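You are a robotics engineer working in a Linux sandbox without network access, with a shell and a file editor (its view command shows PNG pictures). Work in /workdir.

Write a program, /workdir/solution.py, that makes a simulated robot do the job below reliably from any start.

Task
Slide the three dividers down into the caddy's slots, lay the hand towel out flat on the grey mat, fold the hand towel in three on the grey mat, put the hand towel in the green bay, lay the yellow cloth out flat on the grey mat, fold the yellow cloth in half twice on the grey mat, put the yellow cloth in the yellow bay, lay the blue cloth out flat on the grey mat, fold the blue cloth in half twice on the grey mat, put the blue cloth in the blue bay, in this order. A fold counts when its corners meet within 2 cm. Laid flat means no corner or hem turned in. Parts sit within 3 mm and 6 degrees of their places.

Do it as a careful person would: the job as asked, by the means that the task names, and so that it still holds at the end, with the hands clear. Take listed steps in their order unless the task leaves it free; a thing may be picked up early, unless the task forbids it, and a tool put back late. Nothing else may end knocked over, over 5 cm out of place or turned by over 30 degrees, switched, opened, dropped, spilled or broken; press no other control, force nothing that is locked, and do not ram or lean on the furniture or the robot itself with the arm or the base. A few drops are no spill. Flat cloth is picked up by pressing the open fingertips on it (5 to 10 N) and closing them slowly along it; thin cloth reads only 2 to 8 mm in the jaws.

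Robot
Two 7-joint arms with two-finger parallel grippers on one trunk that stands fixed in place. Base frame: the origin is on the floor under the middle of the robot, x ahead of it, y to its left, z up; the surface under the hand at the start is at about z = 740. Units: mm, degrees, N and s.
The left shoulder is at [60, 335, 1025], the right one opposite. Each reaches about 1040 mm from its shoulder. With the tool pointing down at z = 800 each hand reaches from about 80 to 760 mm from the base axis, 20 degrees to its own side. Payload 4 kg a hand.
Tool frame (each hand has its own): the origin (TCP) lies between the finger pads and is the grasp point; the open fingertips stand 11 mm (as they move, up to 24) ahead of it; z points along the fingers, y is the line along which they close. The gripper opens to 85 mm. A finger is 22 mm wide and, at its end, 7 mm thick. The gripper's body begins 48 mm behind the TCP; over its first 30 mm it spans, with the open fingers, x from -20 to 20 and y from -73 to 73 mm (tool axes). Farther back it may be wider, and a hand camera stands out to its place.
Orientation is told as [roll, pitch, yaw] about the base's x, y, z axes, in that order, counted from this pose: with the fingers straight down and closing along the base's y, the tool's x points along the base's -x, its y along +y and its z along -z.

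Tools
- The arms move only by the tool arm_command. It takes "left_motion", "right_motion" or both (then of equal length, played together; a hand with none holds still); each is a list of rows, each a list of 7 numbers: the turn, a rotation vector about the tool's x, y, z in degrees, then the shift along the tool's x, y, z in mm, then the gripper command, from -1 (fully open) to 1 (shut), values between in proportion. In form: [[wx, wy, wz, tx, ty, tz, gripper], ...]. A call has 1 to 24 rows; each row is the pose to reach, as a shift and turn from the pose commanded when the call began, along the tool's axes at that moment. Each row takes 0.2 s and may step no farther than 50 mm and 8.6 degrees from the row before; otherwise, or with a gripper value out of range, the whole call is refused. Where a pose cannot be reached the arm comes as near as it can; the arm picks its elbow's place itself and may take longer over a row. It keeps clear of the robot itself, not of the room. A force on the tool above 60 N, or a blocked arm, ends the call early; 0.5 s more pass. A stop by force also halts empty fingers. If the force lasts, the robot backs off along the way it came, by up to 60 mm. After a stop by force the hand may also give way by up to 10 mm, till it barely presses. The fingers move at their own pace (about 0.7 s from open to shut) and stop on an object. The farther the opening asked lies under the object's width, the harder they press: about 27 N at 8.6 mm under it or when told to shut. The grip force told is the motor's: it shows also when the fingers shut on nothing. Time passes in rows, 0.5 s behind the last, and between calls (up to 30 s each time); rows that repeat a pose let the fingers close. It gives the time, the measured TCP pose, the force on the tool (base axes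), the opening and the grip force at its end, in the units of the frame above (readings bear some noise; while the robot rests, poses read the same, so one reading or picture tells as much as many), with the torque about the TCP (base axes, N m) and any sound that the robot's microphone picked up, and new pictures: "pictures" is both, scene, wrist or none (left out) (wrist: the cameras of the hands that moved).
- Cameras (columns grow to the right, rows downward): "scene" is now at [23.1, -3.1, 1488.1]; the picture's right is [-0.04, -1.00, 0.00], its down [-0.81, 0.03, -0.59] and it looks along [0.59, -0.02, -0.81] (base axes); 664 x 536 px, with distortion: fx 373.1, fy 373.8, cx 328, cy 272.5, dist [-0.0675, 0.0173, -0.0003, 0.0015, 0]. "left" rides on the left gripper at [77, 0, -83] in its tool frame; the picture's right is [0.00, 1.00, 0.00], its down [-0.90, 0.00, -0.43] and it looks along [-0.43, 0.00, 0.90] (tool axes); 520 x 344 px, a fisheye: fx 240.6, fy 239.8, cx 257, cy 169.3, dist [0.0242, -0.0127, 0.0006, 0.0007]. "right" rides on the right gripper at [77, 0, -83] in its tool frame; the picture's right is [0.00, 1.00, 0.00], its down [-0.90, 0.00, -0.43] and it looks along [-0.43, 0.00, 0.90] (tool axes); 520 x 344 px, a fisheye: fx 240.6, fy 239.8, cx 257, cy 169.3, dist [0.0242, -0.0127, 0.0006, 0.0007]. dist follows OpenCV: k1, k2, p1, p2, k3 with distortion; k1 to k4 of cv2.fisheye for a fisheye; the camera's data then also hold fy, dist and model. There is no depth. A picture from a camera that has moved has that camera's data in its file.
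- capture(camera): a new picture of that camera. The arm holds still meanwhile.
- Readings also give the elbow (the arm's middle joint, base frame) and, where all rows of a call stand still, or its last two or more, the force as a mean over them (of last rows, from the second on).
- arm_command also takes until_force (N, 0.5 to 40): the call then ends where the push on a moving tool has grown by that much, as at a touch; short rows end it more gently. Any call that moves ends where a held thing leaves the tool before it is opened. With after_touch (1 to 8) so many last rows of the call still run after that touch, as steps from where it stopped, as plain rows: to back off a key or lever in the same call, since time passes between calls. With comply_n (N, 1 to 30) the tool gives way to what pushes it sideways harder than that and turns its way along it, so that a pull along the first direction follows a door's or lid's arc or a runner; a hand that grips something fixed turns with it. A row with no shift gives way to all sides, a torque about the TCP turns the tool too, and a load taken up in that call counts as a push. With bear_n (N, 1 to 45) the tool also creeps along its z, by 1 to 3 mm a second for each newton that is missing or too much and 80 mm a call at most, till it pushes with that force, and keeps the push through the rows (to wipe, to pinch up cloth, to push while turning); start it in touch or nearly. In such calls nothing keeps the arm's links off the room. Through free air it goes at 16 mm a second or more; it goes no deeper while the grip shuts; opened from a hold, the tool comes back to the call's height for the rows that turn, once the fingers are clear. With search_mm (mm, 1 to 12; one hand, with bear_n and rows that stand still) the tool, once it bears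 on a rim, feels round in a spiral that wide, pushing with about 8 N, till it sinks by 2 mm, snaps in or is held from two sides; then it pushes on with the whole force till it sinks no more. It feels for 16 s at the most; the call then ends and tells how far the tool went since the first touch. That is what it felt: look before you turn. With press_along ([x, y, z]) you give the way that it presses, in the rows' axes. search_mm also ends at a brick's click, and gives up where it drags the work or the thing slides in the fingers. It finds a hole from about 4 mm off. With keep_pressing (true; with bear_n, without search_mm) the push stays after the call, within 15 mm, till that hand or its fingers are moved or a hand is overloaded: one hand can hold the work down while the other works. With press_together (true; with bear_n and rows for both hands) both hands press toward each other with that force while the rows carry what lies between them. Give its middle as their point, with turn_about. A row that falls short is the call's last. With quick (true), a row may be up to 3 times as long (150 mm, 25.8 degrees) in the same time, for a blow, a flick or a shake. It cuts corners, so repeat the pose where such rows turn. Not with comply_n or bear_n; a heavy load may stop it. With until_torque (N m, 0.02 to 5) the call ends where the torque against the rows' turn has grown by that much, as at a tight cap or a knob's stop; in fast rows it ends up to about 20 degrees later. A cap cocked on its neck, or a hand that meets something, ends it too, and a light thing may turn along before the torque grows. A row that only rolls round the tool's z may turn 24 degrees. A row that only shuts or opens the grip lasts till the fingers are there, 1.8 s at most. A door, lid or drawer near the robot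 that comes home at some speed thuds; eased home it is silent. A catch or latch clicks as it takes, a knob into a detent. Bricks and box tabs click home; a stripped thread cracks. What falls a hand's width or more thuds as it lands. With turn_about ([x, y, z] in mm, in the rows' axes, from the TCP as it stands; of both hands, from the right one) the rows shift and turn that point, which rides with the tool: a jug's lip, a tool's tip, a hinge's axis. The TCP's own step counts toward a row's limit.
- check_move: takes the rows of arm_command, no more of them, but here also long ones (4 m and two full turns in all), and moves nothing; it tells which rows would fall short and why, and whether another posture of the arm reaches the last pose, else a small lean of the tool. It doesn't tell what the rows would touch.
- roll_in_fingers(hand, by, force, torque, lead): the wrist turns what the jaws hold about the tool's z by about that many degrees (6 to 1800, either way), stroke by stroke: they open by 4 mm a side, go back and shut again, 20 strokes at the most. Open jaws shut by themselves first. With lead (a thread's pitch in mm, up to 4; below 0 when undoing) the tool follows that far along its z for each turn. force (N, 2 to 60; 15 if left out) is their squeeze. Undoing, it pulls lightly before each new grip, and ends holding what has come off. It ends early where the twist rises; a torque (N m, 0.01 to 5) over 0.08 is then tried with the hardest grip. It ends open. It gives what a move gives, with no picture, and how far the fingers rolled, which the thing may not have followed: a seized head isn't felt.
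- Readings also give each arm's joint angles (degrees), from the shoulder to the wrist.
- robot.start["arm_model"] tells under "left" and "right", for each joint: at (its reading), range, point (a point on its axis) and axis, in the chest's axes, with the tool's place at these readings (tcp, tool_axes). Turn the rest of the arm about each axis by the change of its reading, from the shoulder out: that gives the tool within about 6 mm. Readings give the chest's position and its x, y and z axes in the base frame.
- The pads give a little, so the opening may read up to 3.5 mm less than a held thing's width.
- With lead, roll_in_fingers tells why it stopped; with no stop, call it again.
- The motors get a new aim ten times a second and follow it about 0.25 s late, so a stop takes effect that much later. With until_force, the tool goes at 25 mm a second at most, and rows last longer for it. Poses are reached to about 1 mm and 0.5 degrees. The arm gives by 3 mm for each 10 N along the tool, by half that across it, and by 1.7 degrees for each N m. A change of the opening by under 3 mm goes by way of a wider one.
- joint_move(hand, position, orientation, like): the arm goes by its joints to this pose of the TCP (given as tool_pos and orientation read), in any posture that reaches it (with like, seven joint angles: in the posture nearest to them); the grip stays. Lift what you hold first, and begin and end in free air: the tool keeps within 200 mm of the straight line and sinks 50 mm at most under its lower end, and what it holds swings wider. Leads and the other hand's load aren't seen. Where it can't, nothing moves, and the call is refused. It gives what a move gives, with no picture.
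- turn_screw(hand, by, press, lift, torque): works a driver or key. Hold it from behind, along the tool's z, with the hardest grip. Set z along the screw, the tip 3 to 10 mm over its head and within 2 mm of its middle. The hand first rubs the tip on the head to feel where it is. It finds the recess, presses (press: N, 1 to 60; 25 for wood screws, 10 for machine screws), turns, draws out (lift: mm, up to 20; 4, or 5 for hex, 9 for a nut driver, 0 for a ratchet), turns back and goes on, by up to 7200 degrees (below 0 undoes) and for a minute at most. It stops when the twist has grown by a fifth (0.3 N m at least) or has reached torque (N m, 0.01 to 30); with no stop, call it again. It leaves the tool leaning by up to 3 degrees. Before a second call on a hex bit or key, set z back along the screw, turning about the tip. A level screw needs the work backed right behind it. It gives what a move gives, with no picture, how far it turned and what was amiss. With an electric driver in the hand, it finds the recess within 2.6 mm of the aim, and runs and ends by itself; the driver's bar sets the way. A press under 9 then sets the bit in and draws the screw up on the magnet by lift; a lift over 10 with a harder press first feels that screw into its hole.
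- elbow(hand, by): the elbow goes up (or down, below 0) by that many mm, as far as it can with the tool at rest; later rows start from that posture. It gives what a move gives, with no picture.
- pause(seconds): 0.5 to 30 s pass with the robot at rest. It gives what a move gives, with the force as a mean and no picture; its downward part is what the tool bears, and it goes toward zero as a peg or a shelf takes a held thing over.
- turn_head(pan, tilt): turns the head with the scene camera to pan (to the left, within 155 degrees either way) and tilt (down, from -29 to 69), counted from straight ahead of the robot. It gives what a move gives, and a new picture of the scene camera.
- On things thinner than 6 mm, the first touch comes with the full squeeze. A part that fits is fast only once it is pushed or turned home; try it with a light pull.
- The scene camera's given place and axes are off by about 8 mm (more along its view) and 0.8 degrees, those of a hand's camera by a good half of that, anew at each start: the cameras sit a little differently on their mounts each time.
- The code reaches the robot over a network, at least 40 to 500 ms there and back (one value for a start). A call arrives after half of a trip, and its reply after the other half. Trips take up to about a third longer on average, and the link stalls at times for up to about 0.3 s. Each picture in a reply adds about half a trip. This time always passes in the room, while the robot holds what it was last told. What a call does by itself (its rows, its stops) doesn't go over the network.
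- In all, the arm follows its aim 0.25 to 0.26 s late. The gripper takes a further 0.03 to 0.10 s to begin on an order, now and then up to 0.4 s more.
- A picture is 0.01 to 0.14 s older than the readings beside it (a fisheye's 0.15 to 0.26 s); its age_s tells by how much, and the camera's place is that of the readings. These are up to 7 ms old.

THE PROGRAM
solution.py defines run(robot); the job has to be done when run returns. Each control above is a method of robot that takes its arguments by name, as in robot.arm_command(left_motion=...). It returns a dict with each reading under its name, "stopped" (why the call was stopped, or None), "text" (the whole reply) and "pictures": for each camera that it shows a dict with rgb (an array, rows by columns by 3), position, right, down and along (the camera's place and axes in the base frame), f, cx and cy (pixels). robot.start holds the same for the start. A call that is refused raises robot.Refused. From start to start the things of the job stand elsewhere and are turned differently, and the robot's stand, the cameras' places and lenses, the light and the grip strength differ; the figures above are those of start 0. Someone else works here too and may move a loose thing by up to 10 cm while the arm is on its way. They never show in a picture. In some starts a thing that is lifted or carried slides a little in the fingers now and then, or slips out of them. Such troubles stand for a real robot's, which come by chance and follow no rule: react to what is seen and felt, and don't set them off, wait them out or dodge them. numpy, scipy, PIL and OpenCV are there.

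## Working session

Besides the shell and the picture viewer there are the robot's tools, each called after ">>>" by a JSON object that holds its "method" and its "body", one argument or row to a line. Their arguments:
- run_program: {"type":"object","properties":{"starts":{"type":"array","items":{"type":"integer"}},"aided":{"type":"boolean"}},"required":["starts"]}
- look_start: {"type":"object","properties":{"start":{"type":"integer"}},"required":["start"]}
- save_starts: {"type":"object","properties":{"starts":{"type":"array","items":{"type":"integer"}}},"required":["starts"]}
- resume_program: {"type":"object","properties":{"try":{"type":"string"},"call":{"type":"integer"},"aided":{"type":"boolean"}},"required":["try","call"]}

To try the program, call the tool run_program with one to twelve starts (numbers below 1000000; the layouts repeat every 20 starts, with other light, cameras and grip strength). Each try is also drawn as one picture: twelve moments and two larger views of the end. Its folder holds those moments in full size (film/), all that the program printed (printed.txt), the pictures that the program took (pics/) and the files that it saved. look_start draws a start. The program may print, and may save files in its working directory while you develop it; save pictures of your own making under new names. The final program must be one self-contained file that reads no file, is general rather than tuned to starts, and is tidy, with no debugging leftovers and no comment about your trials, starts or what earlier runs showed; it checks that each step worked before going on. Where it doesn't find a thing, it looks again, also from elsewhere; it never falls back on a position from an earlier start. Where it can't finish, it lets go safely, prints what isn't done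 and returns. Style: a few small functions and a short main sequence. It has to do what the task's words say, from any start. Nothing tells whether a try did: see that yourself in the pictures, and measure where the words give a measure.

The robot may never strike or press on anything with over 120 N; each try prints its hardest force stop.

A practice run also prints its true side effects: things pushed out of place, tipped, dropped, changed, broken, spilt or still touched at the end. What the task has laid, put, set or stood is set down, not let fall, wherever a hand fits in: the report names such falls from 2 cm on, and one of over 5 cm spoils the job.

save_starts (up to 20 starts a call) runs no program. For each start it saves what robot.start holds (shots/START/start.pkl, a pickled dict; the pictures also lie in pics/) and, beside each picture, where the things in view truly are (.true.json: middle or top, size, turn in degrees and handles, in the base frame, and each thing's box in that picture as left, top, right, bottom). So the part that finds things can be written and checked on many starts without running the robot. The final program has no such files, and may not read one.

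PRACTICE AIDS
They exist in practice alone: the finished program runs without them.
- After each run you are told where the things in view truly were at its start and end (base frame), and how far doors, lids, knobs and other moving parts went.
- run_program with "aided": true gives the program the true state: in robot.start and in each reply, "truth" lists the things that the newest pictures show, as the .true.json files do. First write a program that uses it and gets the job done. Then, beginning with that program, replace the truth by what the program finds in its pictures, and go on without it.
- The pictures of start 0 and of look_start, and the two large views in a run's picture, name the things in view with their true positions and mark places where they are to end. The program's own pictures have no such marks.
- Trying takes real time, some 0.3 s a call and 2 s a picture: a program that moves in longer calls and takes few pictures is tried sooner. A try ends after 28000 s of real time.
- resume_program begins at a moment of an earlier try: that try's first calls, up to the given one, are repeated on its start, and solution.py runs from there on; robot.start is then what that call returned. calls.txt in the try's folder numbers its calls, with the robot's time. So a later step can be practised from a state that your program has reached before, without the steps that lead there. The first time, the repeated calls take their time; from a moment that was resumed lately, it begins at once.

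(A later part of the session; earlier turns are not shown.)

```bash
cd /workdir && cat src/main.py && cat src/dividers.py
```

```text
# ---------------------------------------------------------------- the job

PATIENCE = 3600.0                   # no new step is begun after so many seconds
NAMES = {"green": "the hand towel", "yellow": "the yellow cloth", "blue": "the blue cloth"}
# A shape that a cloth goes through: its sides along y and x, by how much they may fall short and be over,
# how far its outline may stray from straight sides, and the step that leads on from it.
Stage = namedtuple("Stage", "sides short over misfit step")


def stages(colour):
    if colour == "green":
        return [Stage(SIZES[colour], 11, 12, 8, fold_in_three), Stage((108, 256), 14, 14, 12, stow)]
    return [Stage(SIZES[colour], 11, 12, 8, fold_in_half), Stage((122, 245), 12, 8, 14, fold_again),
            Stage((121, 120), 12, 11, 10, stow)]


def has_shape(outline, stage, slack=0.0, way=90):
    """Whether a cloth has a stage's sides and straight edges, and no layer of a folded one lags far behind."""
    excess = outline.sides(way) - np.tile(stage.sides, 2)
    even = min(stage.sides) > 200 or outline.seams() < 0.027 + slack / 1000 and outline.lag() < 20 + slack
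    return (even and outline.misfit() < stage.misfit + slack
            and -stage.short - slack / 3 < excess.min() and excess.max() < stage.over + slack / 3)


def is_stowed(room, colour, slack):
    """Whether a cloth lies within its bay, and is still folded."""
    outline, (spine, way) = trace_in_bay(room, colour), turn_to_bay(room, colour)
    return outline and has_shape(outline, stages(colour)[-1], slack, 90 + way - spine)


def next_step(colour, outline, due, tried, slack):
    """The step that a cloth's shape calls for, and the stage that is due after it. No step is tried for ever."""
    shapes = stages(colour)
    for k in (due, due - 1):
        if 0 <= k < len(shapes) and has_shape(outline, shapes[k], slack * (k == 0)) and tried.count(shapes[k].step) < 3:
            return shapes[k].step, k + 1
    blunt = max(map(outline.lack, outline.figure(90)))
    if has_shape(outline, shapes[0], 8.5) and blunt > max(outline.misfit() - 1, 6) and smooth_corner not in tried:
        return smooth_corner, 0
    return spread, 0


def put_away(room, colour):
    """Lays a cloth out, folds it and stows it; whenever it doesn't have the shape that is due, it is laid out anew."""
    due, rim, tried, near_misses = 0, None, [], 0
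    room.blocked[:] = False
    while room.rig.last["clock"] < PATIENCE:
        try:
            put_down(room, colour)
            if colour not in room.empty:
                room.empty[colour] = view_bay(room, colour), room.caddy
            elif tried[-1:] in ([], [stow]) and is_stowed(room, colour, 1 if tried else 6):
                return
            outline = find_cloth(room, colour, rim)
            step, due = next_step(colour, outline, due, tried, np.clip((near_misses - 3) / 2, 0, 10))
            near_misses = max(near_misses, 8) if due else near_misses + (outline.area > 0.93 * SIZES[colour].prod())
            tried = [step] if step is spread else tried + [step]
            rim, room.setbacks = step(room, colour, outline), 0
        except Trouble as trouble:
            rim, room.setbacks = None, min(room.setbacks + 1, 4)
            print("Trying again:", trouble)
    raise Trouble("it has taken too long")


def let_go(room):
    """Sets down whatever is still held, and takes the hands clear."""
    holders = [hand for hand in HANDS if room.rig.holds(hand)]
    with suppress(Trouble):
        if holders[1:]:
            room.rig.grip(holders[1:], 45)
            room.park(*holders[1:])
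        if holders:
            lay_bar(room, holders[0], room.free_spot((125, 70), HANDY))
        room.park(*HANDS)


def run(robot):
    room = Room(Rig(robot))
    jobs = [(f"fitting divider {number}", fit_divider, slot) for number, slot in enumerate(SLOTS, 1)]
    jobs += [(f"folding and stowing {name}", put_away, colour) for colour, name in NAMES.items()]
    jobs += [(f"the last check of {NAMES[colour]}", put_away, colour) for colour in ("green", "yellow")]
    try:
        room.survey()
        while jobs:
            name, job, thing = jobs[0]
            job(room, thing)
            print("Done:", name)
            jobs.pop(0)
    except (Trouble, robot.Refused) as trouble:
        print(f"Stopped, as {trouble}. Not done:", "; ".join(job[0] for job in jobs))
    finally:
        let_go(room)


# ---------------------------------------------------------------- the dividers

PLATE = np.array([86.0, 15.0])      # half the length and half the height of a divider
PLATE_GRASP = 24.0                  # the TCP's height over a held divider's middle
LEAN = 15.0                         # the hand leans along a divider by so much, which gives its camera a view of the caddy
PLATE_CARRY = 60.0                  # the height of a carried divider's lower edge over the mat
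HANDY = np.array([420.0, 120.0])    # both hands work easily about here


def easiest(hand, poses):
    return min(poses, key=lambda pose: strain(hand, pose) + 0.01 * abs(wind(hand, pose) - 170))


def slot_frame(caddy, slot):
    """A slot's pose, with its yaw pointing at the post."""
    return np.array([*placed(caddy, slot[:2]), caddy[2] + bearing(POST - slot[:2])])


def bar_plainness(light, points, pose, breadth):
    """By what share a bar is darker than what lies beside it, all along, and than what lies beyond its ends.

    One end will do for a bar that is just as broad as a divider is high.
    """
    def at(u, v):
        return lookup(light, points, placed(pose, np.stack(np.broadcast_arrays(u, v), -1)))

    along, ends = np.linspace(-76, 76, 20), np.array([-1.0, 1.0])
    beside = np.minimum(at(along, breadth / 2 + 4), at(along, -breadth / 2 - 4))
    beyond = 1.3 * (1 - np.median(at(along, 0)) / at(94 * ends, 0))
    return min(np.percentile(1 - at(along, 0) / beside, 30), beyond.max() if 28 < breadth < 31 else beyond.min())


def dark_bars(room, view, points, height, breadths):
    """Dark bars as long as a divider, as (pose, breadth, plainness); the caddy's walls and filled slots are left out."""
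    def bar(p, breadth):
        u, v = np.moveaxis(np.abs(p), -1, 0)
        inside, beside = (u < 86) & (v < breadth / 2), (u < 100) & (v < breadth / 2 + 8)
        return inside - (beside & ~inside) * 0.8 * inside.sum() / (beside & ~inside).sum()

    usable = view.clear.copy()
    for spot in room.walls():
        post = [at_height(spot + (u, v), room.mat + z) for u in (-7, 7) for v in (-7, 7) for z in (0, RIM + 2)]
        cv2.fillConvexPoly(usable, cv2.convexHull(np.int32(view.project(post))), 0)
    level, cell = at_height(points, room.mat + height), points[1, 0, 0] - points[0, 0, 0]
    light = view.sample(lightness(view.rgb), level, 1)
    vivid = light + view.sample(np.ptp(view.rgb, axis=-1) * np.float32(0.7), level)
    dark = np.clip((darkness(light, cell) - 0.22) / 0.3, 0, 1) * view.sample(usable, level) * room.on_mat(points)
    found = [matches(dark, points, lambda p: bar(p, breadth), (104, 104), range(0, 180, 3)) for breadth in breadths]
    bars = []
    for _ in range(8):
        (pose, score), breadth = max(zip((peak(points, *maps) for maps in found), breadths), key=lambda f: f[0][1])
        if score < 0.2:
            break
        for scores, turns in found:
            scores[(np.abs(local(pose, points)) < (130, 22)).all(-1) & (np.abs(wrap(turns - pose[2], 180)) < 20)] = 0
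        pose, half, _ = fit_box(dark, points, pose, np.array([86.5, breadth / 2]), give=(0, 1))
        bars.append((pose, 2 * abs(half[1]), bar_plainness(vivid, points, pose, 2 * abs(half[1]))))
    return sorted(bars, key=lambda bar: -bar[2])


def bars_below(room, hand, spot):
    """Looks straight down on a spot. Gives the view and the bars in it that may be dividers, standing or fallen."""
    rig, points = room.rig, grid(spot[:2] - 150, spot[:2] + 150, 1.5)
    poses = [rig.overlook(hand, at_height(spot, room.mat + 20), 250, yaw, pitch) for yaw in (spot[2], spot[2] + 180) for pitch in (0, 10)]
    rig.travel({hand: easiest(hand, poses)}, room.mat + 110, opening=OPEN, rest=1)
    view = rig.look(hand)
    return view, ([bar for bar in dark_bars(room, view, points, RIM - 2, (5, 14)) if bar[1] < 20 and bar[2] > 0.08]
                  + [bar for bar in dark_bars(room, view, points, 8, (28,)) if 20 < bar[1] < 38
                     and bar[2] > (0.17 if 28 < bar[1] < 31 else 0.3)])


def look_at_bar(room, hand, guess):
    """Looks straight down on a divider near guess. Gives its pose and its breadth, or None.

    A fallen one comes first, unless a standing one leaves no room for the fingers. A faint bar must show its face from aside.
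    """
    def aside(bar):
        return abs(local(bar[0], view.origin)[1])

    def stands(bar):
        return bar[1] < 11 + 0.14 * aside(bar)

    def rank(bar):
        hemmed = any(stands(near) and (np.abs(local(bar[0], near[0])) < (120, 60)).all() for near in bars)
        return aside(bar) + (0 if stands(bar) else 200 if hemmed else -200)

    def shows_face(pose):
        beside = bars_below(room, hand, np.array([*placed(pose, (0, 40)), pose[2]]))[1]
        return any(bar[2] > 0.33 and (np.abs(local(pose, bar[0])) < (25, 12)).all() for bar in beside)

    for _ in range(4):
        view, bars = bars_below(room, hand, guess)
        bars = [bar for bar in bars if bar[2] > 0.22 or bar[1] > 20] or [bar for bar in bars[:1] if stands(bar) and shows_face(bar[0])]
        if not bars:
            return None
        pose, breadth, _ = min(bars, key=rank)
        if (np.abs(local(pose, guess)) < (25, 10)).all():
            return pose, breadth
        guess = pose
    return None


def find_divider(room, hints):
    """A divider that is not home yet: the hand to take it with, its pose and its breadth seen from above."""
    view = room.rig.look("scene")
    room.map_mat(view)
    guesses = [bar[0] for bar in dark_bars(room, view, grid((200, -500), (950, 700), 2.5), 17, (12, 26))[:3]]
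    for guess in hints + guesses + [np.array([*placed(room.caddy, mid), room.caddy[2] + 90]) for mid, _ in BAYS.values()]:
        hand = min(HANDS, key=lambda h: length(guess[:2] - SHOULDER[h][:2]))
        room.park(other(hand))
        found = look_at_bar(room, hand, guess)
        if found:
            return hand, *found
    raise Trouble("no divider is to be seen")


def holding_pose(hand, pose, z, lean):
    """A hand's pose for an upright divider with its middle at pose and z, leaning along it toward the shoulder."""
    yaws = (pose[2], pose[2] + 180)
    return easiest(hand, [np.array([*(pose[:2] + 0.4 * lean * heading(yaw)), z + PLATE_GRASP, 0, lean, yaw]) for yaw in yaws])


def holds_divider(rig, hand):
    return rig.holds(hand) and 1.5 < rig.width(hand) < 6


def holds_edges(rig, hand):
    return rig.holds(hand) and 25 < rig.width(hand) < 33


def clamp_bar(room, hand, pose, wish):
    """Straddles a fallen divider about so far along it, feels for what it lies on and shuts; anything else is let go again."""
    def crowding(along):
        return ((np.abs(local(pose, np.vstack([room.walls(), placed(room.caddy, POST)])) - (along, 0)) < (24, 43)).all(1)).sum()

    rig, along = room.rig, min(range(-60, 61, 10), key=lambda along: abs(along - wish) + 200 * crowding(along))
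    above = easiest(hand, [np.array([*placed(pose, (along, 0)), room.mat + 85, 0, 0, yaw]) for yaw in (pose[2], pose[2] + 180)])
    rig.move({hand: above}, opening=46)
    rig.move({hand: shifted(above, dz=-72)}, speed=25, until_force=3)
    rig.grip([hand], 0, rows=8, bear_n=2)
    if not holds_divider(rig, hand) and not holds_edges(rig, hand):
        rig.grip([hand], 46)
    rig.move({hand: shifted(rig.pose(hand), dz=42)}, speed=60)


def pull_bar(room, hand, pose):
    """Takes a standing divider by its faces and draws it up; anything else is let go again."""
    rig, hold = room.rig, holding_pose(hand, pose, room.mat + FLOOR + PLATE[1], LEAN)
    rig.move({hand: shifted(hold, dz=28)}, opening=26)
    if not rig.move({hand: hold}, speed=25, until_force=5):
        rig.grip([hand], 0, rows=4)
    if not holds_divider(rig, hand):
        rig.grip([hand], 26)
    rig.move({hand: shifted(rig.pose(hand), dz=42)}, speed=100)


def lay_bar(room, hand, spot):
    """Lays a divider that is held by its edges flat on the free mat, along x."""
    rig = room.rig
    above = easiest(hand, [np.array([*spot, room.mat + 60, 0, 0, yaw]) for yaw in (0, 180)])
    if not rig.travel({hand: above}, room.mat + 85, speed=150):
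        rig.move({hand: shifted(above, dz=-45)}, speed=25, until_force=3)
    rig.grip([hand], 46)
    rig.move({hand: shifted(rig.pose(hand), dz=60)})


def hand_over(room, pose):
    """The left hand lifts a divider that lies flat along x by its edges, and the right one takes it by its faces."""
    rig = room.rig
    pose = np.array([*pose[:2], wrap(pose[2], 180)])
    clamp_bar(room, "left", pose, 50)
    if not holds_edges(rig, "left"):
        raise Trouble("the fallen divider was missed")
    slant = np.sqrt(0.5)
    middle = at_height(pose[:2], room.mat + 60)
    giver = np.array([*middle + (50, 20.5 * slant, 20.5 * slant), 45, 0, 180])
    taker = np.array([*middle + (-10, -PLATE_GRASP * slant, PLATE_GRASP * slant), 45, 0, 0])
    ready = shifted(taker, dy=-35, dz=35)
    if rig.move({"left": giver}, speed=100):
        raise Trouble("the fallen divider slipped")
    rig.travel({"right": shifted(ready, dy=-50, dz=50)}, room.mat + 140, opening=30)
    rig.move({"right": [ready, taker]}, speed=60)
    rig.grip(["right"], 0, rows=5)
    rig.grip(["left"], 48)
    rig.move({"left": shifted(giver, dy=70, dz=70)}, speed=100)
    room.park("left")
    rig.move({"right": np.array([*middle[:2], room.mat + PLATE_CARRY + 40, 0, 0, 0])}, speed=100)


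def take_divider(room, hints):
    """Takes a divider upright, from its holder or from where it fell. Gives the hand."""
    rig = room.rig
    for along in (0, 35, -35, 0):
        room.park(*HANDS)
        if not room.sure:
            room.find_caddy()
        hand, pose, breadth = find_divider(room, hints)
        spot = room.free_spot((125, 70), HANDY)
        if hand == "left" and breadth > 26 and abs(wrap(pose[2], 180)) < 15 and length(pose[:2] - spot) < 160:
            hand_over(room, pose)
            return "right"
        if breadth < 10:
            pull_bar(room, hand, pose)
        else:
            clamp_bar(room, hand, pose, along)
        if holds_divider(rig, hand):
            return hand
        if holds_edges(rig, hand):
            lay_bar(room, hand, spot)
            hints = []
    raise Trouble("a divider could not be taken up")


def plate_in_plane(view, frame, z, play=160):
    """A divider in the upright plane through frame: how far along it, how high and at what slope, and how plainly."""
    def rim(p):
        beyond = (np.abs(p) - PLATE).max(-1) - 0.5
        return np.where(np.abs(beyond) < 5, -np.sign(beyond), 0)

    points = grid((-160, -50), (160, 50), 1.0)
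    light = view.sample(lightness(view.rgb), at_height(placed(frame, points * [1, 0]), z + points[..., 1]), 1)
    dark = np.clip((darkness(light, 1.0) - 0.1) / 0.45, 0, 1)
    scores, slopes = matches(dark, points, rim, (95, 60), range(-24, 25, 2))
    rough, _ = peak(points, scores - (np.abs(points[..., 0]) > play), slopes)
    pose, _, contrast = fit_box(dark, points, rough, PLATE + 0.7)
    return pose + [0, z, 0], contrast


def side_views(room, hand, frame, height):
    """Poses from which a hand's camera sees the faces of a divider that stands at frame."""
    return [room.rig.overlook(hand, at_height(placed([*frame[:2], yaw], (0, side * 175)), room.mat + height), 215, yaw)
            for yaw in (frame[2], frame[2] + 180) for side in (-1, 1)]


def carry_divider(room, hand, frame):
    rig = room.rig
    hover = holding_pose(hand, frame, room.mat + PLATE_CARRY + PLATE[1], LEAN * (rig.pose(hand)[4] > LEAN / 2))
    if not holds_divider(rig, hand) or rig.travel({hand: hover}, hover[2], speed=160, rest=1) or not holds_divider(rig, hand):
        raise Trouble("the divider is not in the fingers")


def inspect_grasp(room, hand):
    """Shows the held divider to the other hand. Gives the TCP's place in its frame and the pitch that levels it."""
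    rig, watcher = room.rig, other(hand)
    carry_divider(room, hand, np.array([*room.free_spot((125, 70), HANDY), 0]))
    now = rig.pose(hand)
    frame = now[[0, 1, 5]]
    poses = [pose for pose in side_views(room, watcher, frame, PLATE_CARRY - 15) if (pose[1] - now[1]) * SIDE[watcher] > 0]
    rig.travel({watcher: easiest(watcher, poses)}, room.mat + 130, opening=OPEN, rest=1)
    seen, contrast = plate_in_plane(rig.look(watcher), frame, now[2] - PLATE_GRASP)
    room.park(watcher)
    if contrast < 0.3:
        raise Trouble("the divider is not seen in the hand")
    return local(seen, (0, now[2])), now[4] + seen[2]


def push_in(room, hand, slot, grasp, overshoot):
    """Tips one end of the held divider into its slot, slides it up to the post, levels it and pushes it home."""
    def carrying(along, z, slope):
        """The hand's pose that has the divider's middle so far toward the post, at z, with that end sloping up."""
        ahead, up = placed([0, z, facing * slope], grasp[0])
        spot = placed(frame, (along + facing * ahead, 0))
        return np.array([*spot, up, 0, grasp[1] - facing * slope, frame[2] + 90 - 90 * facing])

    rig = room.rig
    carry_divider(room, hand, slot_frame(room.caddy, slot))
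    room.sight_caddy(hand)
    if not room.sure:
        raise Trouble("the caddy is not where it was")
    frame = slot_frame(room.caddy, slot)
    facing = np.sign(heading(rig.pose(hand)[5]) @ heading(frame[2]))
    home, rim = room.mat + FLOOR + PLATE[1], room.mat + RIM + PLATE[1]
    rig.move({hand: carrying(-3, rim + 9, -3)}, speed=60)
    stopped = rig.move({hand: [carrying(-3, rim - 0.5, -3), carrying(overshoot, rim - 0.5, -3),
                               carrying(overshoot, rim - 4, 0), carrying(0, rim - 8, 0)]}, speed=14, rest=2)
    if not stopped and rig.force(hand)[2] < 6:
        rig.move({hand: carrying(0, home - 5, 0)}, speed=20, until_force=12)
        if rig.pose(hand)[2] < carrying(0, home + 4, 0)[2]:
            rig.grip([hand], 24)
    rig.move({hand: shifted(rig.pose(hand), dz=50)}, speed=60, rest=1)
    if rig.opening[hand] == 0:
        raise Trouble("the divider did not go in")


def seated(room, hand, slot):
    """Whether a hand's camera shows a divider level and at the bottom of this slot."""
    frame, home = slot_frame(room.caddy, slot), room.mat + FLOOR + PLATE[1]
    pose = min(side_views(room, hand, frame, FLOOR + PLATE[1]),
               key=lambda p: 10 * strain(hand, p) + length(p[:2] - room.caddy[:2]) + abs(wrap(p[5] - room.rig.pose(hand)[5])))
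    room.rig.travel({hand: pose}, room.mat + 110, opening=OPEN, rest=1)
    view = room.sight_caddy(hand)
    (_, z, slope), contrast = plate_in_plane(view, slot_frame(room.caddy, slot), home, 8)
    return contrast > 0.22 and abs(z - home) < 3.5 and abs(slope) < 1.6


def fit_divider(room, slot):
    """Puts a divider into a slot; one that may have stuck there or slipped on the way is looked for first."""
    hand, hints = "left", []
    for overshoot in (1.0, 2.0, 0.0, 1.0, 3.0, -1.0) * 2:
        try:
            if not holds_divider(room.rig, hand):
                hand = take_divider(room, hints)
            grasp = inspect_grasp(room, hand)
            if not room.sure:
                room.find_caddy()
            hints = [slot_frame(room.caddy, slot)]
            push_in(room, hand, slot, grasp, overshoot)
            if seated(room, hand, slot):
                return room.filled.append(slot)
        except Trouble as trouble:
            print("Trying again:", trouble)
            if room.rig.opening[hand] == 0:
                hints = [room.rig.pose(hand)[[0, 1, 5]], *hints]
    raise Trouble("a slot is still empty")
```

```bash
cd /workdir && cat src/base.py src/vision.py src/rig.py
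```

```text
"""Slides three dividers into the caddy, then spreads, folds and stows the hand towel and two cloths.

Lengths are in mm and angles in degrees. A hand's pose is [x, y, z, roll, pitch, yaw], as the robot reads it;
a thing's pose on the table is [x, y, yaw].
"""
from collections import namedtuple
from contextlib import suppress
from itertools import combinations, permutations, product

import cv2
import numpy as np
from scipy import ndimage
from scipy.optimize import least_squares, minimize
from scipy.spatial.transform import Rotation

HANDS = ("left", "right")
SIDE = {"left": 1, "right": -1}
SHOULDER = {"left": np.array([60.0, 335.0, 1025.0]), "right": np.array([60.0, -335.0, 1025.0])}
PARK = {"left": np.array([330.0, 560.0, 1020.0, 0, 0, 130.0]), "right": np.array([380.0, -400.0, 1020.0, 0, 0, -110.0])}
STANDBY = np.array([370.0, -215.0, 965.0, 0, 0, -30.0])        # where the right hand waits while the left one works
UPPER_ARM, FOREARM, WRIST = 421.0, 314.0, 310.0
ARM_SPAN = 718.0                    # the farthest that a wrist is sent from its shoulder
TIP = 23.0                          # the nearly shut fingertips stand this far ahead of the TCP
OPEN = 85.0
GRIPPER = np.array([(0, 0, 0, 22), (0, 45, -55, 28), (0, -45, -55, 28), (77, 0, -85, 35), (0, 0, -110, 48), (-42, 0, -122, 28),
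                    (55, 0, -170, 42), (0, 0, -175, 52), (0, 0, -240, 58)], float)       # balls in the tool's frame
# Balls along the arm: the shares that wrist, elbow and shoulder have in their middles, and their radii.
LIMBS = np.array([(1 - k / 6, k / 6, 0, radius) for k, radius in enumerate((62, 59, 58, 58, 60, 68, 80))]
                 + [(0, k / 4, 1 - k / 4, 70 + 2.5 * k) for k in range(4)])


class Trouble(Exception):
    """A step did not work out."""


class Clash(Trouble):
    """A move was not made, as the arms would meet on it."""


# ---------------------------------------------------------------- geometry

def heading(degrees):
    return np.array([np.cos(np.radians(degrees)), np.sin(np.radians(degrees))])


def bearing(vector):
    return np.degrees(np.arctan2(vector[1], vector[0]))


def wrap(degrees, period=360):
    return (degrees + period / 2) % period - period / 2


def length(vectors):
    return np.sqrt(np.square(vectors).sum(-1))


def unit(vector):
    return vector / (length(vector) + 1e-9)


def placed(pose, points):
    """Plane points, given in the frame of a thing at pose, in the base frame."""
    c, s = heading(pose[2])
    return np.asarray(points, float) @ np.array([[c, s], [-s, c]]) + pose[:2]


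def local(pose, points):
    """The inverse of placed."""
    return placed([0, 0, -pose[2]], np.asarray(points, float)[..., :2] - pose[:2])


def box(middle, way, depth, breadth):
    """The corners of a rectangle that is so deep along way."""
    return placed([*middle, way], np.array([(1, 1), (-1, 1), (-1, -1), (1, -1)]) * (depth / 2, breadth / 2))


def at_height(points, z):
    points = np.asarray(points, float)[..., :2]
    return np.concatenate([points, np.broadcast_to(z, points.shape[:-1])[..., None]], -1)


def grid(low, high, cell):
    return np.stack(np.meshgrid(*[np.arange(a, b + cell / 2, cell) for a, b in zip(low, high)], indexing="ij"), -1)


def tool_axes(pose):
    (cr, cp, cy), (sr, sp, sy) = heading(pose[3:]).tolist()
    return np.array([[-cy * cp, cy * sp * sr - sy * cr, -cy * sp * cr - sy * sr],
                     [-sy * cp, sy * sp * sr + cy * cr, -sy * sp * cr + cy * sr],
                     [sp, cp * sr, -cp * cr]])


def shifted(pose, dx=0.0, dy=0.0, dz=0.0):
    return np.asarray(pose, float) + [dx, dy, dz, 0, 0, 0]


def wind(hand, pose):
    """How far the wrist is wound, 0 to 360: at either end its last joint meets a stop."""
    return (SIDE[hand] * (pose[5] - bearing(pose[:2] - SHOULDER[hand][:2])) + 10) % 360


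def winding(hand, before, after):
    """By how much the short turn from one pose to another winds the wrist."""
    swing = wrap(bearing(after[:2] - SHOULDER[hand][:2]) - bearing(before[:2] - SHOULDER[hand][:2]))
    return SIDE[hand] * (wrap(after[5] - before[5]) - swing)


def limbs(hand, pose):
    """Where the wrist and the elbow are, with the elbow up."""
    wrist = pose[:3] - WRIST * tool_axes(pose)[:, 2]
    arm = wrist - SHOULDER[hand]
    span = length(arm)
    cosine = (span ** 2 + UPPER_ARM ** 2 - FOREARM ** 2) / (2 * span * UPPER_ARM)
    slope = np.arcsin(arm[2] / span) + np.arccos(min(cosine, 1))
    return wrist, SHOULDER[hand] + UPPER_ARM * np.array([*np.cos(slope) * unit(arm[:2]), np.sin(slope)])


def strain(hand, pose):
    """0 for a pose that the arm reaches with ease and its elbow up, else about how many mm or degrees are lacking."""
    wrist, elbow = limbs(hand, pose)
    span, bend = length(wrist - SHOULDER[hand]), np.degrees(np.arccos(unit(pose[:3] - wrist) @ unit(wrist - elbow)))
    ahead = (elbow - SHOULDER[hand])[:2] @ unit((wrist - SHOULDER[hand])[:2])
    at_chest = min(215 - wrist[0], 120 - SIDE[hand] * wrist[1])
    lacking = span - ARM_SPAN, 275 - span, abs(wind(hand, pose) - 189) - 156, bend - 108, (30 - ahead) / 5, at_chest
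    return sum(max(lack, 0) for lack in lacking)


def balls(hand, pose, drift=None):
    """Balls, as rows of middle and radius, that cover a gripper and its arm; larger ones if the elbow's drift isn't known."""
    wrist, elbow = limbs(hand, pose)
    elbow, spare = (elbow, 24) if drift is None else (elbow + drift, 0)
    cover = np.concatenate([GRIPPER, LIMBS[:, :3] @ np.array([(*wrist, 0), (*elbow, spare), (*SHOULDER[hand], 0)])])
    cover[:len(GRIPPER), :3] = pose[:3] + GRIPPER[:, :3] @ tool_axes(pose).T
    cover[len(GRIPPER):, 3] += LIMBS[:, 3]
    return cover


def other(hand):
    return HANDS[hand == "left"]


def overlaps(left, right):
    """How deep each ball of one arm lies in each ball of the other."""
    left, right = left[..., :, None, :], right[..., None, :, :]
    return left[..., 3] + right[..., 3] - length(left[..., :3] - right[..., :3])


# ---------------------------------------------------------------- pictures

AXES = ("right", "down", "along")


class View:
    """A picture with its camera; mount is the camera's error (turn in rad, shift in mm, camera axes)."""

    def __init__(self, picture, mount=np.zeros(6)):
        self.rgb = picture["rgb"]
        axes = np.column_stack([picture[k] for k in AXES])
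        self.axes = axes @ Rotation.from_rotvec(mount[:3]).as_matrix()
        self.origin = np.asarray(picture["position"]) + axes @ mount[3:]
        self.focal = np.array([picture["f"], picture.get("fy", picture["f"])])
        self.centre = np.array([picture["cx"], picture["cy"]])
        self.dist = np.asarray(picture.get("dist", np.zeros(5)), float)
        self.fisheye = picture.get("model") == "fisheye"
        rows, columns = np.indices(self.rgb.shape[:2])
        aside, below = np.abs(columns - self.centre[0]), rows - self.centre[1]
        inside = (np.hypot(aside, below) < 250) & (below < np.where(aside < 62, 140, np.clip(aside - 80, 32, 85)))
        self.clear = np.float32(inside | (not self.fisheye))    # 0 where a hand's open fingers or the lens's rim show

    def project(self, points):
        """Pixels of base-frame points; those behind the camera land far outside the picture."""
        q = (np.asarray(points, float) - self.origin) @ self.axes
        if self.fisheye:
            r = np.hypot(q[..., 0], q[..., 1]) + 1e-9
            a = np.arctan2(r, q[..., 2])
            bent = a * np.polyval([*self.dist[3::-1], 1], np.minimum(a, 1.4) ** 2)
            flat = q[..., :2] * (bent / r)[..., None]
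        else:
            k1, k2, p1, p2, k3 = self.dist
            x, y = np.moveaxis(q[..., :2] / np.maximum(q[..., 2:], 1e-3), -1, 0)
            s = np.minimum(x * x + y * y, 3.0)
            gain = 1 + s * (k1 + s * (k2 + s * k3))
            flat = np.stack([x * gain + 2 * p1 * x * y + p2 * (s + 2 * x * x),
                             y * gain + 2 * p2 * x * y + p1 * (s + 2 * y * y)], -1)
        return np.clip(flat * self.focal + self.centre, -1e4, 1e4)

    def rays(self, pixels):
        flat = ((np.asarray(pixels, float) - self.centre) / self.focal).reshape(-1, 1, 2)
        undo = cv2.fisheye.undistortPoints if self.fisheye else cv2.undistortPoints
        flat = undo(flat, np.eye(3), self.dist).reshape(-1, 2)
        rays = np.column_stack([flat, np.ones(len(flat))]) @ self.axes.T
        return (rays / np.linalg.norm(rays, axis=1, keepdims=True)).reshape(*np.shape(pixels)[:-1], 3)

    def on_level(self, pixels, z):
        rays = self.rays(pixels)
        return self.origin + rays * ((z - self.origin[2]) / rays[..., 2:])

    def sample(self, image, points, outside=0):
        """The values of image, a picture of this camera, at a grid of base-frame points."""
        pixels = self.project(points).astype(np.float32)
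        return cv2.remap(image, pixels[..., 0], pixels[..., 1], cv2.INTER_LINEAR, borderValue=outside)


def tint(rgb, colour):
    """How strongly each pixel has this colour: 0 or less for grey, over 0.2 for a bay or a cloth."""
    r, g, b = np.moveaxis(rgb.astype(np.float32), -1, 0)
    lead = {"green": g - np.maximum(r, b), "blue": np.minimum(b - g, (b - r) / 2),
            "yellow": (np.minimum(r, g) - b - 1.5 * np.abs(r - g)) * 0.8}[colour]
    return lead / (np.maximum(np.maximum(r, g), b) + 8)


def hues(rgb):
    """Each pixel's red and blue against its green, which light and shade leave as they are."""
    logs = np.log(rgb + np.float32(4))
    return logs[..., ::2] - logs[..., 1:2]


def lightness(rgb):
    """Brightness, in which the bays' colours count about as light as the mat."""
    return (rgb * np.float32([1.3, 1.15, 1.0])).max(-1) + 1


def darkness(light, cell):
    """By what share each point of a picture with cells so large is darker than what lies round it."""
    return 1 - light / ndimage.grey_closing(light, int(48 / cell))


def matches(image, points, pattern, reach, yaws):
    """At each of a grid of points: how well pattern (weights over its own plane) fits the image, and at which yaw."""
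    cell = points[1, 0, 0] - points[0, 0, 0]
    rim = np.round(np.asarray(reach) / cell).astype(int)
    padded = cv2.copyMakeBorder(image.astype(np.float32), rim[0], rim[0], rim[1], rim[1], cv2.BORDER_CONSTANT)
    around = grid(-rim * cell, rim * cell, cell)
    scores, turns = np.full(points.shape[:2], -np.inf), np.zeros(points.shape[:2])
    for yaw in yaws:
        weights = pattern(local([0, 0, yaw], around)).astype(np.float32)
        score = cv2.matchTemplate(padded, weights, cv2.TM_CCORR) / weights.clip(0).sum()
        turns[score > scores] = yaw
        scores = np.maximum(scores, score)
    return scores, turns


def peak(points, scores, turns):
    spot = np.unravel_index(scores.argmax(), scores.shape)
    return np.array([*points[spot], turns[spot]]), scores[spot]


def lookup(image, points, spots):
    """The values at spots of an image that lies over a grid of points."""
    index = (np.asarray(spots) - points[0, 0]) / (points[1, 0, 0] - points[0, 0, 0])
    return ndimage.map_coordinates(image, np.moveaxis(index, -1, 0), np.float32, order=1, mode="nearest")


def fit_box(image, points, pose, half, give=(0, 0)):
    """Refines the pose of a box that is 1 in the image; a half size may change where give is 1.

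    Returns the pose, the half sizes and the contrast across the outline.
    """
    def contrast(x):
        border = outline * (half + give * x[3:])
        inner, outer = (lookup(smooth, points, placed(x[:3], border + k * normals)) for k in (-1.3 * cell, 1.3 * cell))
        return np.mean(inner - outer)

    long, short = np.linspace(-0.94, 0.94, 24), np.linspace(-0.6, 0.6, 8)
    outline = np.array([(u, k) for k in (-1, 1) for u in long] + [(k, v) for k in (-1, 1) for v in short])
    normals = np.trunc(outline)
    smooth, cell = ndimage.gaussian_filter(image, 0.9), points[1, 0, 0] - points[0, 0, 0]
    x = np.array([*pose, 0, 0])
    for step in (3.0, 1.0):
        simplex = x + step * np.vstack([np.zeros(5), np.diag([1, 1, 0.6, 1, 1])])
        x = minimize(lambda x: -contrast(x), x, method="Nelder-Mead", options={"initial_simplex": simplex}).x
    return x[:3], half + give * x[3:], contrast(x)


# ---------------------------------------------------------------- the robot

class Arm:
    """An arm's joints, for foreseeing where its elbow goes."""

    def __init__(self, model, chest):
        self.zero, self.axes, self.tool = np.array(model["at"]), np.array(model["axis"]), np.array(model["tool_axes"]).T
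        self.stops = np.transpose(model["range"])
        self.links = np.diff([*model["point"], model["tcp"]], axis=0, prepend=[np.negative(chest)])

    def elbows(self, angles, poses):
        """The elbow's places as the tool goes through these poses with the least turning of the joints."""
        found = []
        for pose in np.repeat(poses, 2, axis=0):
            frames = [np.eye(3)]
            for turn in Rotation.from_rotvec(self.axes * (angles - self.zero)[:, None], degrees=True).as_matrix():
                frames.append(frames[-1] @ turn)
            points = np.einsum("nij,nj->ni", frames, self.links).cumsum(0)
            axes = np.einsum("nij,nj->ni", frames[:-1], self.axes)
            rates = np.vstack([np.cross(axes, points[-1] - points[:-1]).T / 300, axes.T])
            error = [*(pose[:3] - points[-1]) / 300, *Rotation.from_matrix(tool_axes(pose) @ (frames[-1] @ self.tool).T).as_rotvec()]
            change = np.degrees(rates.T @ np.linalg.solve(rates @ rates.T + 2e-3 * np.eye(6), error))
            angles = np.clip(angles + change.clip(-12, 12), *self.stops)
            found.append(points[3])
        return found[1::2]


def in_steps(paths, speed):
    """Paths of equally many poses, cut into steps that take one row each."""
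    steps = [np.diff(path, axis=0) for path in paths]
    counts = np.max([np.maximum(length(s[:, :3]) / (0.2 * speed), length(s[:, 3:]) / 7.0) for s in steps], axis=0)
    marks = np.concatenate([[0], *[i + np.arange(1, n + 1) / n for i, n in enumerate(np.ceil(counts - 0.02).clip(1))]])
    return [np.column_stack([np.interp(marks, range(len(path)), column) for column in path.T]) for path in paths]


def schedule(costs):
    """The cheapest way from the first corner of a table to the last, going on by a row, a column or both; and its cost."""
    best = {(0, 0): (0.0, [(0, 0)])}
    for i, j in list(np.ndindex(costs.shape))[1:]:
        cost, way = min((best[at] for at in ((i - 1, j - 1), (i - 1, j), (i, j - 1)) if at in best), key=lambda b: b[0])
        best[i, j] = cost + costs[i, j], way + [(i, j)]
    return best[costs.shape[0] - 1, costs.shape[1] - 1]


class Rig:
    """The robot, driven by poses in the base frame."""

    def __init__(self, robot):
        self.robot, self.last = robot, robot.start
        self.opening = dict.fromkeys(HANDS, OPEN)
        self.mounts = {camera: np.zeros(6) for camera in (*HANDS, "scene")}
        self.arms = {hand: Arm(robot.start["arm_model"][hand], robot.start["chest position"]) for hand in HANDS}
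        self.seats = {}
        for hand in HANDS:
            picture, pose = robot.start["pictures"][hand], self.pose(hand)
            self.seats[hand] = np.array([picture["position"] - pose[:3], *[picture[k] for k in AXES]]) @ tool_axes(pose)

    def pose(self, hand):
        return np.array([*self.last[hand + "_tool_pos"], *self.last[hand + "_orientation"]], float)

    def width(self, hand):
        return self.last[hand + "_width"]

    def thickness(self, hand):
        """How thick the cloth in the fingers would be without their squeeze."""
        return self.width(hand) + 0.06 * self.last[hand + "_grasp_force"]

    def holds(self, hand):
        return self.opening[hand] == 0 and self.width(hand) > 0.7

    def twisted(self, hand):
        """Whether the shoulder has turned over into the posture that leaves its joints little room."""
        first, _, third = np.abs(self.last[hand + "_joint angles"][:3])
        return first > 112 or third > 120

    def drift(self, hand):
        """How far the elbow is from its highest place."""
        return self.last[hand + "_elbow"] - limbs(hand, self.pose(hand))[1]

    def force(self, hand):
        return np.array(self.last.get(hand + "_mean force", self.last[hand + "_contact_force"]), float)

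    def unwound(self, hand, poses):
        """The hand's pose and then these, with yaws that lead the wrist round the way that is free."""
        path = np.vstack([self.pose(hand), poses])
        winds = np.array([wind(hand, pose) for pose in path])
        guess = 185 - self.last[hand + "_joint angles"][6]
        winds[0] = guess + wrap(winds[0] - guess)
        for i in range(1, len(path)):
            short = wrap(path[i, 5] - path[i - 1, 5])
            near = winds[i - 1] + SIDE[hand] * short
            winds[i] = near + wrap(winds[i] - near) if abs(short) < 20 else winds[i]
            path[i, 5] = path[i - 1, 5] + short + SIDE[hand] * 360 * round((winds[i] - near) / 360)
        return path

    def move(self, goals, speed=220.0, opening=None, rest=0, **options):
        """Takes the hands together through their poses (one or a list each). Tells why it stopped early, or None."""
        paths = dict(zip(goals, in_steps([self.unwound(hand, poses) for hand, poses in goals.items()], speed)))
        count = len(paths[next(iter(goals))]) - 1
        order = np.arange(1, count + rest + 1).clip(0, count)
        self.opening.update({hand: opening for hand in goals if opening is not None})
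        for part in np.array_split(order, -(-len(order) // 24)):
            if self.command({hand: self.rows(hand, path[part]) for hand, path in paths.items()}, **options):
                break
        return self.last["stopped"]

    def drifts(self, hand, path):
        """How far the elbow will be from its highest place at each pose of a path."""
        elbows = self.arms[hand].elbows(np.array(self.last[hand + "_joint angles"]), path)
        return [elbow - limbs(hand, pose)[1] for pose, elbow in zip(path, elbows)]

    def sweep(self, hand, path):
        """The arm's balls at each pose of a path."""
        return np.array([balls(hand, *step) for step in zip(path, self.drifts(hand, path))])

    def clash(self, goals):
        """How far the arms would run into each other on a move through these poses."""
        paths = dict(zip(goals, in_steps([self.unwound(hand, poses) for hand, poses in goals.items()], 240)))
        depth = overlaps(*[self.sweep(hand, paths.get(hand, [self.pose(hand)])) for hand in HANDS]).max((1, 2))
        return depth.max() - max(depth[0] - 5, 0)

    def route(self, goals):
        """Poses, row by row, that take both hands to their goals past each other; and how near that brings the arms."""
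        options = {hand: [] for hand in HANDS}
        for hand, goal in goals.items():
            ends = self.pose(hand), goal
            asides = [shifted(end, *unit(PARK[hand][:2] - end[:2]) * min(length(PARK[hand][:2] - end[:2]), 160), 30) for end in ends]
            for poses in ([goal], [asides[0], goal], [asides[1], goal], [*asides, goal]):
                path, = in_steps([self.unwound(hand, poses)], 240)
                options[hand].append((path, self.sweep(hand, path)))
        plans = []
        for (left, left_balls), (right, right_balls) in product(*options.values()):
            depth = overlaps(left_balls[:, None], right_balls[None]).max((2, 3))
            cost, way = schedule(1 + ((depth + 25).clip(0) / 12) ** 2)
            i, j = np.transpose(way)
            plans.append((cost, {"left": left[i[1:]], "right": right[j[1:]]}, depth[i, j].max() - max(depth[0, 0], 0)))
            if depth[i, j].max() < -25:
                break
        return min(plans, key=lambda plan: plan[0])[1:]

    def swing(self, hand, pose):
        """Takes a hand through free air to a pose, into the posture with the elbow up, which plain moves drift away from."""
        like = [-SIDE[hand] * bearing(pose[:2] - SHOULDER[hand][:2]) - 10, 35, -12, 85, 5, 60, 185 - wind(hand, pose)]
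        try:
            self.last = self.robot.joint_move(hand=hand, position=pose[:3].tolist(), orientation=wrap(pose[3:]).tolist(),
                                              like=list(map(float, like)))
        except self.robot.Refused:
            self.move({hand: pose})

    def rows(self, hand, poses):
        """Rows for arm_command; if the arm lags far behind the first pose, the gap is closed bit by bit."""
        now = self.pose(hand)
        axes, rows = tool_axes(now), []
        for pose in np.asarray(poses):
            turn = Rotation.from_matrix(axes.T @ tool_axes(pose)).as_rotvec(degrees=True)
            row = np.concatenate([turn, (pose[:3] - now[:3]) @ axes])
            before = rows[-1] if rows else np.zeros(6)
            step = row - before
            rows.append(before + step / max(1.0, length(step[:3]) / 8.4, length(step[3:]) / 49.0))
        return [[*map(float, row), grip_command(self.opening[hand])] for row in rows]

    def command(self, rows, **options):
        try:
            self.last = self.robot.arm_command(**{hand + "_motion": r for hand, r in rows.items()}, **options)
        except self.robot.Refused as refusal:
            raise Trouble(f"a move was refused: {refusal}") from None
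        return self.last["stopped"]

    def grip(self, hands, opening, rows=2, follow=None, **options):
        """Moves the fingers to an opening over so many rows; follow may give a hand's pose for each opening on the way."""
        motions = {}
        for hand in hands:
            gaps = np.linspace(self.opening[hand], opening, rows + 1)[[*range(1, rows + 1), -1]]
            moves = self.rows(hand, [follow(hand, gap) for gap in gaps]) if follow else [[0.0] * 7] * len(gaps)
            motions[hand] = [[*move[:6], grip_command(gap)] for move, gap in zip(moves, gaps)]
            self.opening[hand] = opening
        return self.command(motions, **options)

    def settle(self, *hands):
        """Brings an elbow that has drifted aside back up."""
        for hand in hands:
            if length(self.drift(hand)) > 70:
                with suppress(self.robot.Refused):
                    self.last = self.robot.elbow(hand=hand, by=float(np.clip(5 - self.drift(hand)[2], 5, 200)))

    def picture(self, camera):
        """A new picture; a hand's camera is placed by the hand's own reading, so that seeing and moving agree."""
        picture = dict(self.robot.capture(camera=camera)["pictures"][camera])
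        if camera in HANDS:
            pose = self.pose(camera)
            seat = self.seats[camera] @ tool_axes(pose).T
            picture.update(zip(AXES, seat[1:]), position=pose[:3] + seat[0])
        return picture

    def look(self, camera):
        return View(self.picture(camera), self.mounts[camera])

    def head_views(self):
        """Views of the head's camera: straight ahead, to both sides, and ahead again."""
        for turn in (None, (25, 50), (-25, 50), (0, 54)):
            if turn or abs(self.last["head pan, tilt"][0]) > 12:
                pan, tilt = turn or (0, 54)
                self.last = self.robot.turn_head(pan=pan, tilt=tilt)
            yield self.look("scene")

    def viewpoint(self, hand, eye, yaw, pitch=0.0):
        """The hand's pose that has its camera at eye."""
        pose = np.array([0, 0, 0, 0, pitch, yaw], float)
        pose[:3] = eye - tool_axes(pose) @ self.seats[hand][0]
        return pose

    def overlook(self, hand, point, height, yaw, pitch=0.0, aim=16.0):
        """The hand's pose that has its camera so high over a point, which it sees aim degrees off the fingers' line."""
        back = height * np.tan(np.radians(aim - pitch)) * heading(yaw)
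        return self.viewpoint(hand, point + np.array([*-back, height]), yaw, pitch)

    def travel(self, goals, clear, **options):
        """Moves the hands by way of the height clear, or higher."""
        routes = {}
        for hand, goal in goals.items():
            now = self.pose(hand)
            routes[hand] = [shifted(now, dz=max(clear - now[2], 0)), shifted(goal, dz=max(clear - goal[2], 0)), goal]
        return self.move(routes, **options)


def grip_command(opening):
    return float(np.clip(1 - 2 * opening / OPEN, -1, 1))
```

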